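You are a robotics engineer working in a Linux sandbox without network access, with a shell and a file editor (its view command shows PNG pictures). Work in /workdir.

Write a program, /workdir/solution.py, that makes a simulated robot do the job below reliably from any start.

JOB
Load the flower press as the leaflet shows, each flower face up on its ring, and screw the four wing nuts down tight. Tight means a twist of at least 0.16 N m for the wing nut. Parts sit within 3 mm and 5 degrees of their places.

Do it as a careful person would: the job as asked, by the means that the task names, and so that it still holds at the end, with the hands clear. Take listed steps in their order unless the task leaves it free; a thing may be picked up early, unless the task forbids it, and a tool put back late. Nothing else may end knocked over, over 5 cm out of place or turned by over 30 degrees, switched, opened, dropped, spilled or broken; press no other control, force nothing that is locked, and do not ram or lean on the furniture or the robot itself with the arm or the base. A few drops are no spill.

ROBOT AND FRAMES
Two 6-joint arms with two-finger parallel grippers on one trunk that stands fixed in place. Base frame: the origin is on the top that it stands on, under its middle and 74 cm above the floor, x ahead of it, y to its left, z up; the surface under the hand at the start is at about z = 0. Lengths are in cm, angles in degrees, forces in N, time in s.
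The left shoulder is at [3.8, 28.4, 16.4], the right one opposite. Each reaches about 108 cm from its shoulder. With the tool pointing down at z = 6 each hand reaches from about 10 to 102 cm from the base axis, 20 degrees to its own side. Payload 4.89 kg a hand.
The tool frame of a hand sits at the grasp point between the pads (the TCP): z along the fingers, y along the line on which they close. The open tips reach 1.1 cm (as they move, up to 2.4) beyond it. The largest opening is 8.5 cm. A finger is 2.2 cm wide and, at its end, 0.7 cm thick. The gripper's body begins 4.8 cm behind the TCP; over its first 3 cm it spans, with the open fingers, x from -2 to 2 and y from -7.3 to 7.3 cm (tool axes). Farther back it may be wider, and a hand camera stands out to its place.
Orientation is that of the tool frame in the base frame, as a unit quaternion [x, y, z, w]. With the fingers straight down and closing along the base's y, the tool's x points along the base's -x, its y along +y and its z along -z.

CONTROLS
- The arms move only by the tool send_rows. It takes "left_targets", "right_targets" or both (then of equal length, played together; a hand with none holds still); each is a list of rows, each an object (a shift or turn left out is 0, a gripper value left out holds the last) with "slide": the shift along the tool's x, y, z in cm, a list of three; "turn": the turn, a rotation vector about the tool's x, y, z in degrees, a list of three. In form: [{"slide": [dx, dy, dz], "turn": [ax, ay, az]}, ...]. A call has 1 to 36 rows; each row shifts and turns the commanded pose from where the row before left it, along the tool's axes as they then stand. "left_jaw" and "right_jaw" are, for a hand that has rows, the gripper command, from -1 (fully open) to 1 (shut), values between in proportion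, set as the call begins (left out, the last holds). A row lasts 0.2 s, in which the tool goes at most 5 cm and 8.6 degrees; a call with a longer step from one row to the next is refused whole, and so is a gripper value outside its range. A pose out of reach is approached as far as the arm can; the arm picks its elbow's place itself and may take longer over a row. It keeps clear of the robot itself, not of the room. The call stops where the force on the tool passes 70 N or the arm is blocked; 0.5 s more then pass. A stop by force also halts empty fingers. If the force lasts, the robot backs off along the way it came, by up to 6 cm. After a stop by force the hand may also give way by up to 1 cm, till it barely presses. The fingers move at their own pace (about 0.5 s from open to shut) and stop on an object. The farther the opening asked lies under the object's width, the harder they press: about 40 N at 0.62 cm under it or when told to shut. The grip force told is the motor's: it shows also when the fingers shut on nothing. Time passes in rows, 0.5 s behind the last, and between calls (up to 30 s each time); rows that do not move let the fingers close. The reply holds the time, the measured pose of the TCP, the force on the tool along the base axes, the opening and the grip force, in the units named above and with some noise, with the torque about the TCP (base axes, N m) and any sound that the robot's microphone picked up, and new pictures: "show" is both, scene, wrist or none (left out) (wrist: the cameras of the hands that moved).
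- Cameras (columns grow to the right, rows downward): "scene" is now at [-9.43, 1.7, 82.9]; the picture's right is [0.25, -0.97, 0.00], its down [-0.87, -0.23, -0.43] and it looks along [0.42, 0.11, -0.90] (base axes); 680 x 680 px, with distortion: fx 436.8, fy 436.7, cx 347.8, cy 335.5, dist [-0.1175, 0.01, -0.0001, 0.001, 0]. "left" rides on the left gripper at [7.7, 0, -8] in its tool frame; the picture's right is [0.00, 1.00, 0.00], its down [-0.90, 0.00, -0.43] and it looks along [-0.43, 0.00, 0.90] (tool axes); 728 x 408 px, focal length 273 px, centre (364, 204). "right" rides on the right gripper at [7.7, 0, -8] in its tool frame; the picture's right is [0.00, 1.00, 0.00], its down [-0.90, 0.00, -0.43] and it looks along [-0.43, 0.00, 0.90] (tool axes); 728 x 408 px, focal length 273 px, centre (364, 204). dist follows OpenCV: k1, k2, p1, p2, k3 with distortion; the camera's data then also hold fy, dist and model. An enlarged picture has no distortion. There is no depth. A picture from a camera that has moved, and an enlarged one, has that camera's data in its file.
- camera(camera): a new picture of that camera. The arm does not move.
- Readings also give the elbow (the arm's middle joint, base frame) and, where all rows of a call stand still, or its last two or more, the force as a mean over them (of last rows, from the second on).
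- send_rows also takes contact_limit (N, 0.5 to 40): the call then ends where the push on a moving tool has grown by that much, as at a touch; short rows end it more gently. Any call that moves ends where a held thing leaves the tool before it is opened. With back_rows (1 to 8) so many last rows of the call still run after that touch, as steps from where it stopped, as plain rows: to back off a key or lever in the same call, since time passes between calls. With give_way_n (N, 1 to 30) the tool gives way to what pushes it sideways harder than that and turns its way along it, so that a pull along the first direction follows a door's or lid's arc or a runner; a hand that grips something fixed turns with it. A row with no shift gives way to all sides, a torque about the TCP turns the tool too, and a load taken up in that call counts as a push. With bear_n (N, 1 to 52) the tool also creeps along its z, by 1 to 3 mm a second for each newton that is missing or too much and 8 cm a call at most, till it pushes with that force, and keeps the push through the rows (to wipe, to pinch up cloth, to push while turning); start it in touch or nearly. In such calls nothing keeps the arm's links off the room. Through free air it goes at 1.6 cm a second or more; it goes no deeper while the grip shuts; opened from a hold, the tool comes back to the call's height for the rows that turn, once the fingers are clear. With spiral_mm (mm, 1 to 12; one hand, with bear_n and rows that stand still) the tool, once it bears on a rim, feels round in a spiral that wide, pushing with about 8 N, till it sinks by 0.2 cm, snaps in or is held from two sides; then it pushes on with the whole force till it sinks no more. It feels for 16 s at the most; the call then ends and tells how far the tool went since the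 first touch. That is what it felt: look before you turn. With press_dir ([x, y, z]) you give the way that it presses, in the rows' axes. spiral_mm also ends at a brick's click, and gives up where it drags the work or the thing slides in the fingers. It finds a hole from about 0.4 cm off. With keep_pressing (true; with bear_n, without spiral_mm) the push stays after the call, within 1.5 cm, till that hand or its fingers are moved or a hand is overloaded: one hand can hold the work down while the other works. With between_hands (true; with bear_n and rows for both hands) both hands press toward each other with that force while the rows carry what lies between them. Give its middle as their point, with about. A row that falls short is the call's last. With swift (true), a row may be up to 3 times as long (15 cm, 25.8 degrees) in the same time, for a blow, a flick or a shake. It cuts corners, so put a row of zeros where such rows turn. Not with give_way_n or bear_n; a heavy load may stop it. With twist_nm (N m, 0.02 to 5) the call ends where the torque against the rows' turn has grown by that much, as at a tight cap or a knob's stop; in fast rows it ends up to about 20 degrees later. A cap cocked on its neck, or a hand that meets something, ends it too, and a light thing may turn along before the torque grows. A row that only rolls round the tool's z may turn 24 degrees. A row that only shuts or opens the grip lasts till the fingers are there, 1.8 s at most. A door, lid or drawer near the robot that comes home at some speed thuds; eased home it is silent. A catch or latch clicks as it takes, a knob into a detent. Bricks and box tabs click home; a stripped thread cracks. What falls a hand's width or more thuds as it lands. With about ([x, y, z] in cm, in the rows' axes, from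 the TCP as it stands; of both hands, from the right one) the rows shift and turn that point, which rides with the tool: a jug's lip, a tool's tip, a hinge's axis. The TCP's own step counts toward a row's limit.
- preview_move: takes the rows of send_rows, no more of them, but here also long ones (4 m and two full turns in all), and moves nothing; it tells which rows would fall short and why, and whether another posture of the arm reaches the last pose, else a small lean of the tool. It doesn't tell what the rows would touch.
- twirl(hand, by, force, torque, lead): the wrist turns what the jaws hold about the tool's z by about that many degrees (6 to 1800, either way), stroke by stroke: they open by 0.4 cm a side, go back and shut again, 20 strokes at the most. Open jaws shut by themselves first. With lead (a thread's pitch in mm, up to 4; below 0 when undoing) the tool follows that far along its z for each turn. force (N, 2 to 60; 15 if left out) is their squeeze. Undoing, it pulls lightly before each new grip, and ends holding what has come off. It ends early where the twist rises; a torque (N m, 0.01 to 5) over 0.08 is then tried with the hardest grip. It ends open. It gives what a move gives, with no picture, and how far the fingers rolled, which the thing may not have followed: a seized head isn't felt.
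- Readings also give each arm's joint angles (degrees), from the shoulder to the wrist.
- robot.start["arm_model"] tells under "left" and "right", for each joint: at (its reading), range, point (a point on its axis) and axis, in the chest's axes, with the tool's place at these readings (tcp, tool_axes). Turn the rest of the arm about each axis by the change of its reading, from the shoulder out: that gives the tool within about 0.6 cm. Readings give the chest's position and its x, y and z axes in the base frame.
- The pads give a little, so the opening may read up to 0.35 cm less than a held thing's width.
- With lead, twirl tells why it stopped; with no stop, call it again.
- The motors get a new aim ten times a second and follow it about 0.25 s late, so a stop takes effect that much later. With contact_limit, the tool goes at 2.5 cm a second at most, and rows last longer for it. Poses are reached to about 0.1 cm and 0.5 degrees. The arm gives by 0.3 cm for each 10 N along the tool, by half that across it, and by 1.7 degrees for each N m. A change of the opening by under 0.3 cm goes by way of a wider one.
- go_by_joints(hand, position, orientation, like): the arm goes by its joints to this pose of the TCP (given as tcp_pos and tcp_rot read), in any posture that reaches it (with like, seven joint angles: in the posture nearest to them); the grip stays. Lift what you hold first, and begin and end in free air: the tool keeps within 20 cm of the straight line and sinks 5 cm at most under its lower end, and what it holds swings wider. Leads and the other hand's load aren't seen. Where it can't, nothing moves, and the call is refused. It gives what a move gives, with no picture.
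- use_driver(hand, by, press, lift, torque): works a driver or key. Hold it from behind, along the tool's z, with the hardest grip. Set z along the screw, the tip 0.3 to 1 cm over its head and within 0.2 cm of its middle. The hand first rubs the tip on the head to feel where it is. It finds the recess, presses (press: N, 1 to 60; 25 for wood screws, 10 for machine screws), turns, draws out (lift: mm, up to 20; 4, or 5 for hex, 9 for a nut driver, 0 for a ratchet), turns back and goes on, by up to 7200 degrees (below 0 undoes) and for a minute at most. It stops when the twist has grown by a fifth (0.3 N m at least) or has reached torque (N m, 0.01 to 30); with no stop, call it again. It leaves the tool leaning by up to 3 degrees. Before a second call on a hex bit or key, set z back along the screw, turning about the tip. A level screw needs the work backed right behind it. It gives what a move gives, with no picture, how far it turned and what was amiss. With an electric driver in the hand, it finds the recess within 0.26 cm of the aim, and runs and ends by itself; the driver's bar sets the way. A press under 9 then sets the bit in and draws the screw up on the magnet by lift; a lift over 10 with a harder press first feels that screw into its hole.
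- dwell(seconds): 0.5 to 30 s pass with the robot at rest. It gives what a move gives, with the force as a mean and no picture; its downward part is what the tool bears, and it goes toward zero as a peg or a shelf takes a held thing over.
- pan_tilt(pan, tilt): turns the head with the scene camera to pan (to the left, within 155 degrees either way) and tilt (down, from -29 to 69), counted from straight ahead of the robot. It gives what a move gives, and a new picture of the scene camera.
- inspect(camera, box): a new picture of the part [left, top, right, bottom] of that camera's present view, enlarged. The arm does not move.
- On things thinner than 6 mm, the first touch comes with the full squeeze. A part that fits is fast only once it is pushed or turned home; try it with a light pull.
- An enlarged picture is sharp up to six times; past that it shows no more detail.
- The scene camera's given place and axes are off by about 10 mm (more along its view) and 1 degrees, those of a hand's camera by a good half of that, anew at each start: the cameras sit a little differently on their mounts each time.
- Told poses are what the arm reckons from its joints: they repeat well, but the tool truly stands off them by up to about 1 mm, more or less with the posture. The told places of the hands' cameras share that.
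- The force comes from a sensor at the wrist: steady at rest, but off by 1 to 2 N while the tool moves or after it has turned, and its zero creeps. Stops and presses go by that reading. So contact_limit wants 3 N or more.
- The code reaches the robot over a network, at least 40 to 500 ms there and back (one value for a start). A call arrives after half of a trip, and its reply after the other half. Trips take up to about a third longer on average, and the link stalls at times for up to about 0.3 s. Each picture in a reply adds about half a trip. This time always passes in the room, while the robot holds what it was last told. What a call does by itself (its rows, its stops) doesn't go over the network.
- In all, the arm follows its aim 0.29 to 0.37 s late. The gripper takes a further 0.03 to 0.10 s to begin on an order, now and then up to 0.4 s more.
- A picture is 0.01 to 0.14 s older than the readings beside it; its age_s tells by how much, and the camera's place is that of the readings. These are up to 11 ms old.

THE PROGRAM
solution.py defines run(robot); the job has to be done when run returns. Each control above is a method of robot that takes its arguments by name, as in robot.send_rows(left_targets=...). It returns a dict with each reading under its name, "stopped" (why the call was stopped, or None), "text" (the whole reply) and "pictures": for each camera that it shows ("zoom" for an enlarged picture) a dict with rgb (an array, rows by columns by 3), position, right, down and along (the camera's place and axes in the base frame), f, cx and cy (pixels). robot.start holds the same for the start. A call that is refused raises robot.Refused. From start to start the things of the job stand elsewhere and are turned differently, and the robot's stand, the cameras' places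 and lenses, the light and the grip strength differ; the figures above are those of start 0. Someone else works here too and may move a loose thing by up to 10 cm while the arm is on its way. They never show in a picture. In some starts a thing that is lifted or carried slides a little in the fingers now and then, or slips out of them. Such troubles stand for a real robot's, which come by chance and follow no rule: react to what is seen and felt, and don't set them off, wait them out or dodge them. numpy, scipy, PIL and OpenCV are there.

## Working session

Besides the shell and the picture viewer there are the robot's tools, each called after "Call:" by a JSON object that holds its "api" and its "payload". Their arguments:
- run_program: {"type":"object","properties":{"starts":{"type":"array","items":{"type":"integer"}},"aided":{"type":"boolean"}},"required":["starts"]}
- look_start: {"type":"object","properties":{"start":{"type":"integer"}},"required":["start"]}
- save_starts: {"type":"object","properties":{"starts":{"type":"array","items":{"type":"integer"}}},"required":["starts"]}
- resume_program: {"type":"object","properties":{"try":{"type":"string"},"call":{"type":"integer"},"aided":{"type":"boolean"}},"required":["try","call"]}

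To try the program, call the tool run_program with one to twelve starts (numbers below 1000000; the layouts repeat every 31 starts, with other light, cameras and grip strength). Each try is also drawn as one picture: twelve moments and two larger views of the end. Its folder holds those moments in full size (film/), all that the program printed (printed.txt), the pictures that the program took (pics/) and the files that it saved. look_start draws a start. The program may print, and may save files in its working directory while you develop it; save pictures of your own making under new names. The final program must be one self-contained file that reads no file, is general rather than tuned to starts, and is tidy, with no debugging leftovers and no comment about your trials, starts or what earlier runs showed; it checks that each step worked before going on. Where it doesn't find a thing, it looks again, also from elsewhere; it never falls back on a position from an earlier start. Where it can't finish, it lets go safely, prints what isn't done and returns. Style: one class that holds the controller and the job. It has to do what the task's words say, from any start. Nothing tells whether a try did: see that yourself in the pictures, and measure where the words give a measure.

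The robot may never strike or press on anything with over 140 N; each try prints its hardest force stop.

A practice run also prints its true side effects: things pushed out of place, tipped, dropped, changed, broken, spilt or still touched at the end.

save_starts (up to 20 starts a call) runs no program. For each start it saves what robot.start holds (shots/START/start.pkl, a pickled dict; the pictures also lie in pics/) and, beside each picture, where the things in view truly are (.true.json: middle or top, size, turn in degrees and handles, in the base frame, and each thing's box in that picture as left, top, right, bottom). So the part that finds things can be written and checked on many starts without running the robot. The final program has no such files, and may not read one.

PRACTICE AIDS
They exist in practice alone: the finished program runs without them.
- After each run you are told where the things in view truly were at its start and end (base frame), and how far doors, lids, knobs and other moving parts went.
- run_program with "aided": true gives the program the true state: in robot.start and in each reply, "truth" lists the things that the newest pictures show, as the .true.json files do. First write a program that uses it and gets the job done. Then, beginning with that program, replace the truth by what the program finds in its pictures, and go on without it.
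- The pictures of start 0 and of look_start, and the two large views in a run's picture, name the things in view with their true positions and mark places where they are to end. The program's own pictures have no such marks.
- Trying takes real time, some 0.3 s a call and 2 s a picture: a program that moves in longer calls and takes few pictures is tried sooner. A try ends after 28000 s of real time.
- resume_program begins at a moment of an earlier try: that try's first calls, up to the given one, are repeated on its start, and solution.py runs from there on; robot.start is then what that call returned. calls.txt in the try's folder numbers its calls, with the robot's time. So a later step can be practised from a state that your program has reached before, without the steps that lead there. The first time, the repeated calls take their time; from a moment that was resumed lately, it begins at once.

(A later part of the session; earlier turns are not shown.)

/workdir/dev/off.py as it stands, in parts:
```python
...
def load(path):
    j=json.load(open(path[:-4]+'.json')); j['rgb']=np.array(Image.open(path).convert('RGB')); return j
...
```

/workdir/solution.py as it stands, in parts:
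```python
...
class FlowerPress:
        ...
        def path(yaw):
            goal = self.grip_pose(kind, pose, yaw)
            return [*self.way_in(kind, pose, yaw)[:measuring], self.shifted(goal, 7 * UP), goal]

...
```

```bash
cd /workdir && grep -n -B4 -A1 "is blocked" solution.py | cut -c1-160; python3 - <<'E'
import glob,json,os,numpy as np
from PIL import Image
M=Image.new('RGB',(5*300,4*300))
for i,d in enumerate(sorted(glob.glob('/workdir/runs/080_start*'))):
    best=[(0,None),(0,None)]
    for f in glob.glob(d+'/pics/*_zoom.png'):
        n=int(os.path.basename(f).split('_')[0])
        if not 140<n<440: continue
        j=json.load(open(f[:-3]+'json'))
        if not 24<j['position'][2]<45: continue
        im=Image.open(f).convert('RGB')
        if im.size[0]<700: continue
        c=im.crop((194,34,534,374)); a=np.array(c)[50:-50,50:-50].astype(int); r,g,b=a[...,0],a[...,1],a[...,2]
        if ((b>r+25)&(b>g)).mean()<0.3: continue
        for k,v in enumerate((((r>b+60)&(g>b+50)).sum(),((r>g+70)&(b>g)).sum())):
            if v>best[k][0]: best[k]=(v,c)
    for k in range(2):
        if best[k][1]: M.paste(best[k][1].resize((300,300)),(300*(i%5),300*(2*(i//5)+k)))
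M.save('/tmp/m.png')
E
cmp solution.py dev/solution_080.py && echo unchanged
```

```text
1501-        *_, ready, near, goal = self.way_in(plan.grip, thing.pose, yaw, plan.lean)
1502-        self.require(self.postures(hand, [ready, near, goal]) and self.in_reach(hand, [ready, near, goal]),
1503-                     f"a {kind} is out of reach")
1504-        self.set_jaws(hand, grip.width + 0.7 - plan.lean / 100)
1505:        self.require(not self.move(hand, ready, near, step=0.5, swing=5, contact_limit=5), f"the way to a {kind} is blocked")
1506-        touched = self.move(hand, goal, step=0.15, contact_limit=4)
--
1567-        self.require(goal is not None, f"there is no place to set a {kind} down")
1568-        self.travel(hand, self.shifted(goal, 4 * UP))
1569-        self.require(self.still_held(hand), f"the {kind} has slipped out")
1570-        self.require(not self.move(hand, self.shifted(goal, 1.4 * UP), step=0.5, contact_limit=6),
1571:                     f"the way down for a {kind} is blocked")
1572-        self.move(hand, goal, step=0.12, contact_limit=4)
--
1872-        self.locate(hand, nut, "nut", self.best_yaw(hand, "nut", self.shifted(nut.pose, 3 * UP), yaws, True))
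1873-        start = self.straddle(hand, nut, height)
1874-        self.travel(hand, self.shifted(start, 3.5 * UP), ASTRIDE_WINGS)
1875-        self.set_jaws(hand, ASTRIDE_WINGS)
1876:        self.require(not self.move(hand, start, step=0.5, contact_limit=5), "the way to a nut's wings is blocked")
1877-        to_go = nut.pose[2, 3] - seated
unchanged
```

View /tmp/m.png

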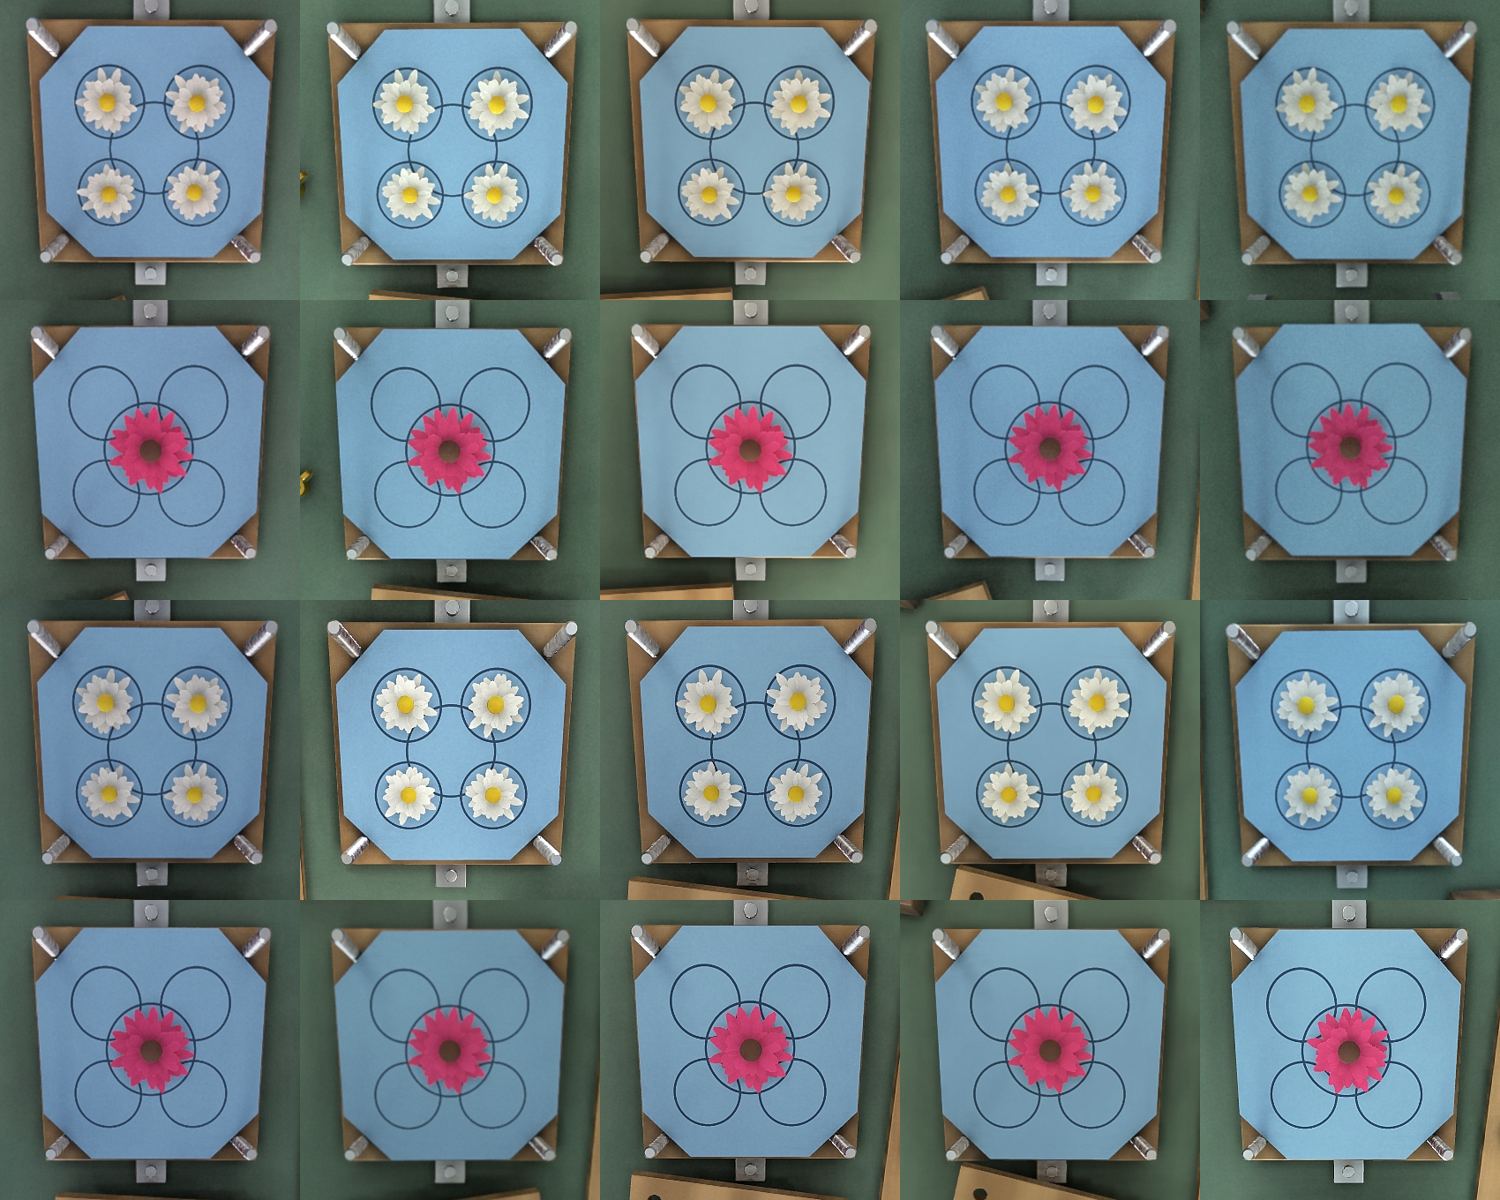

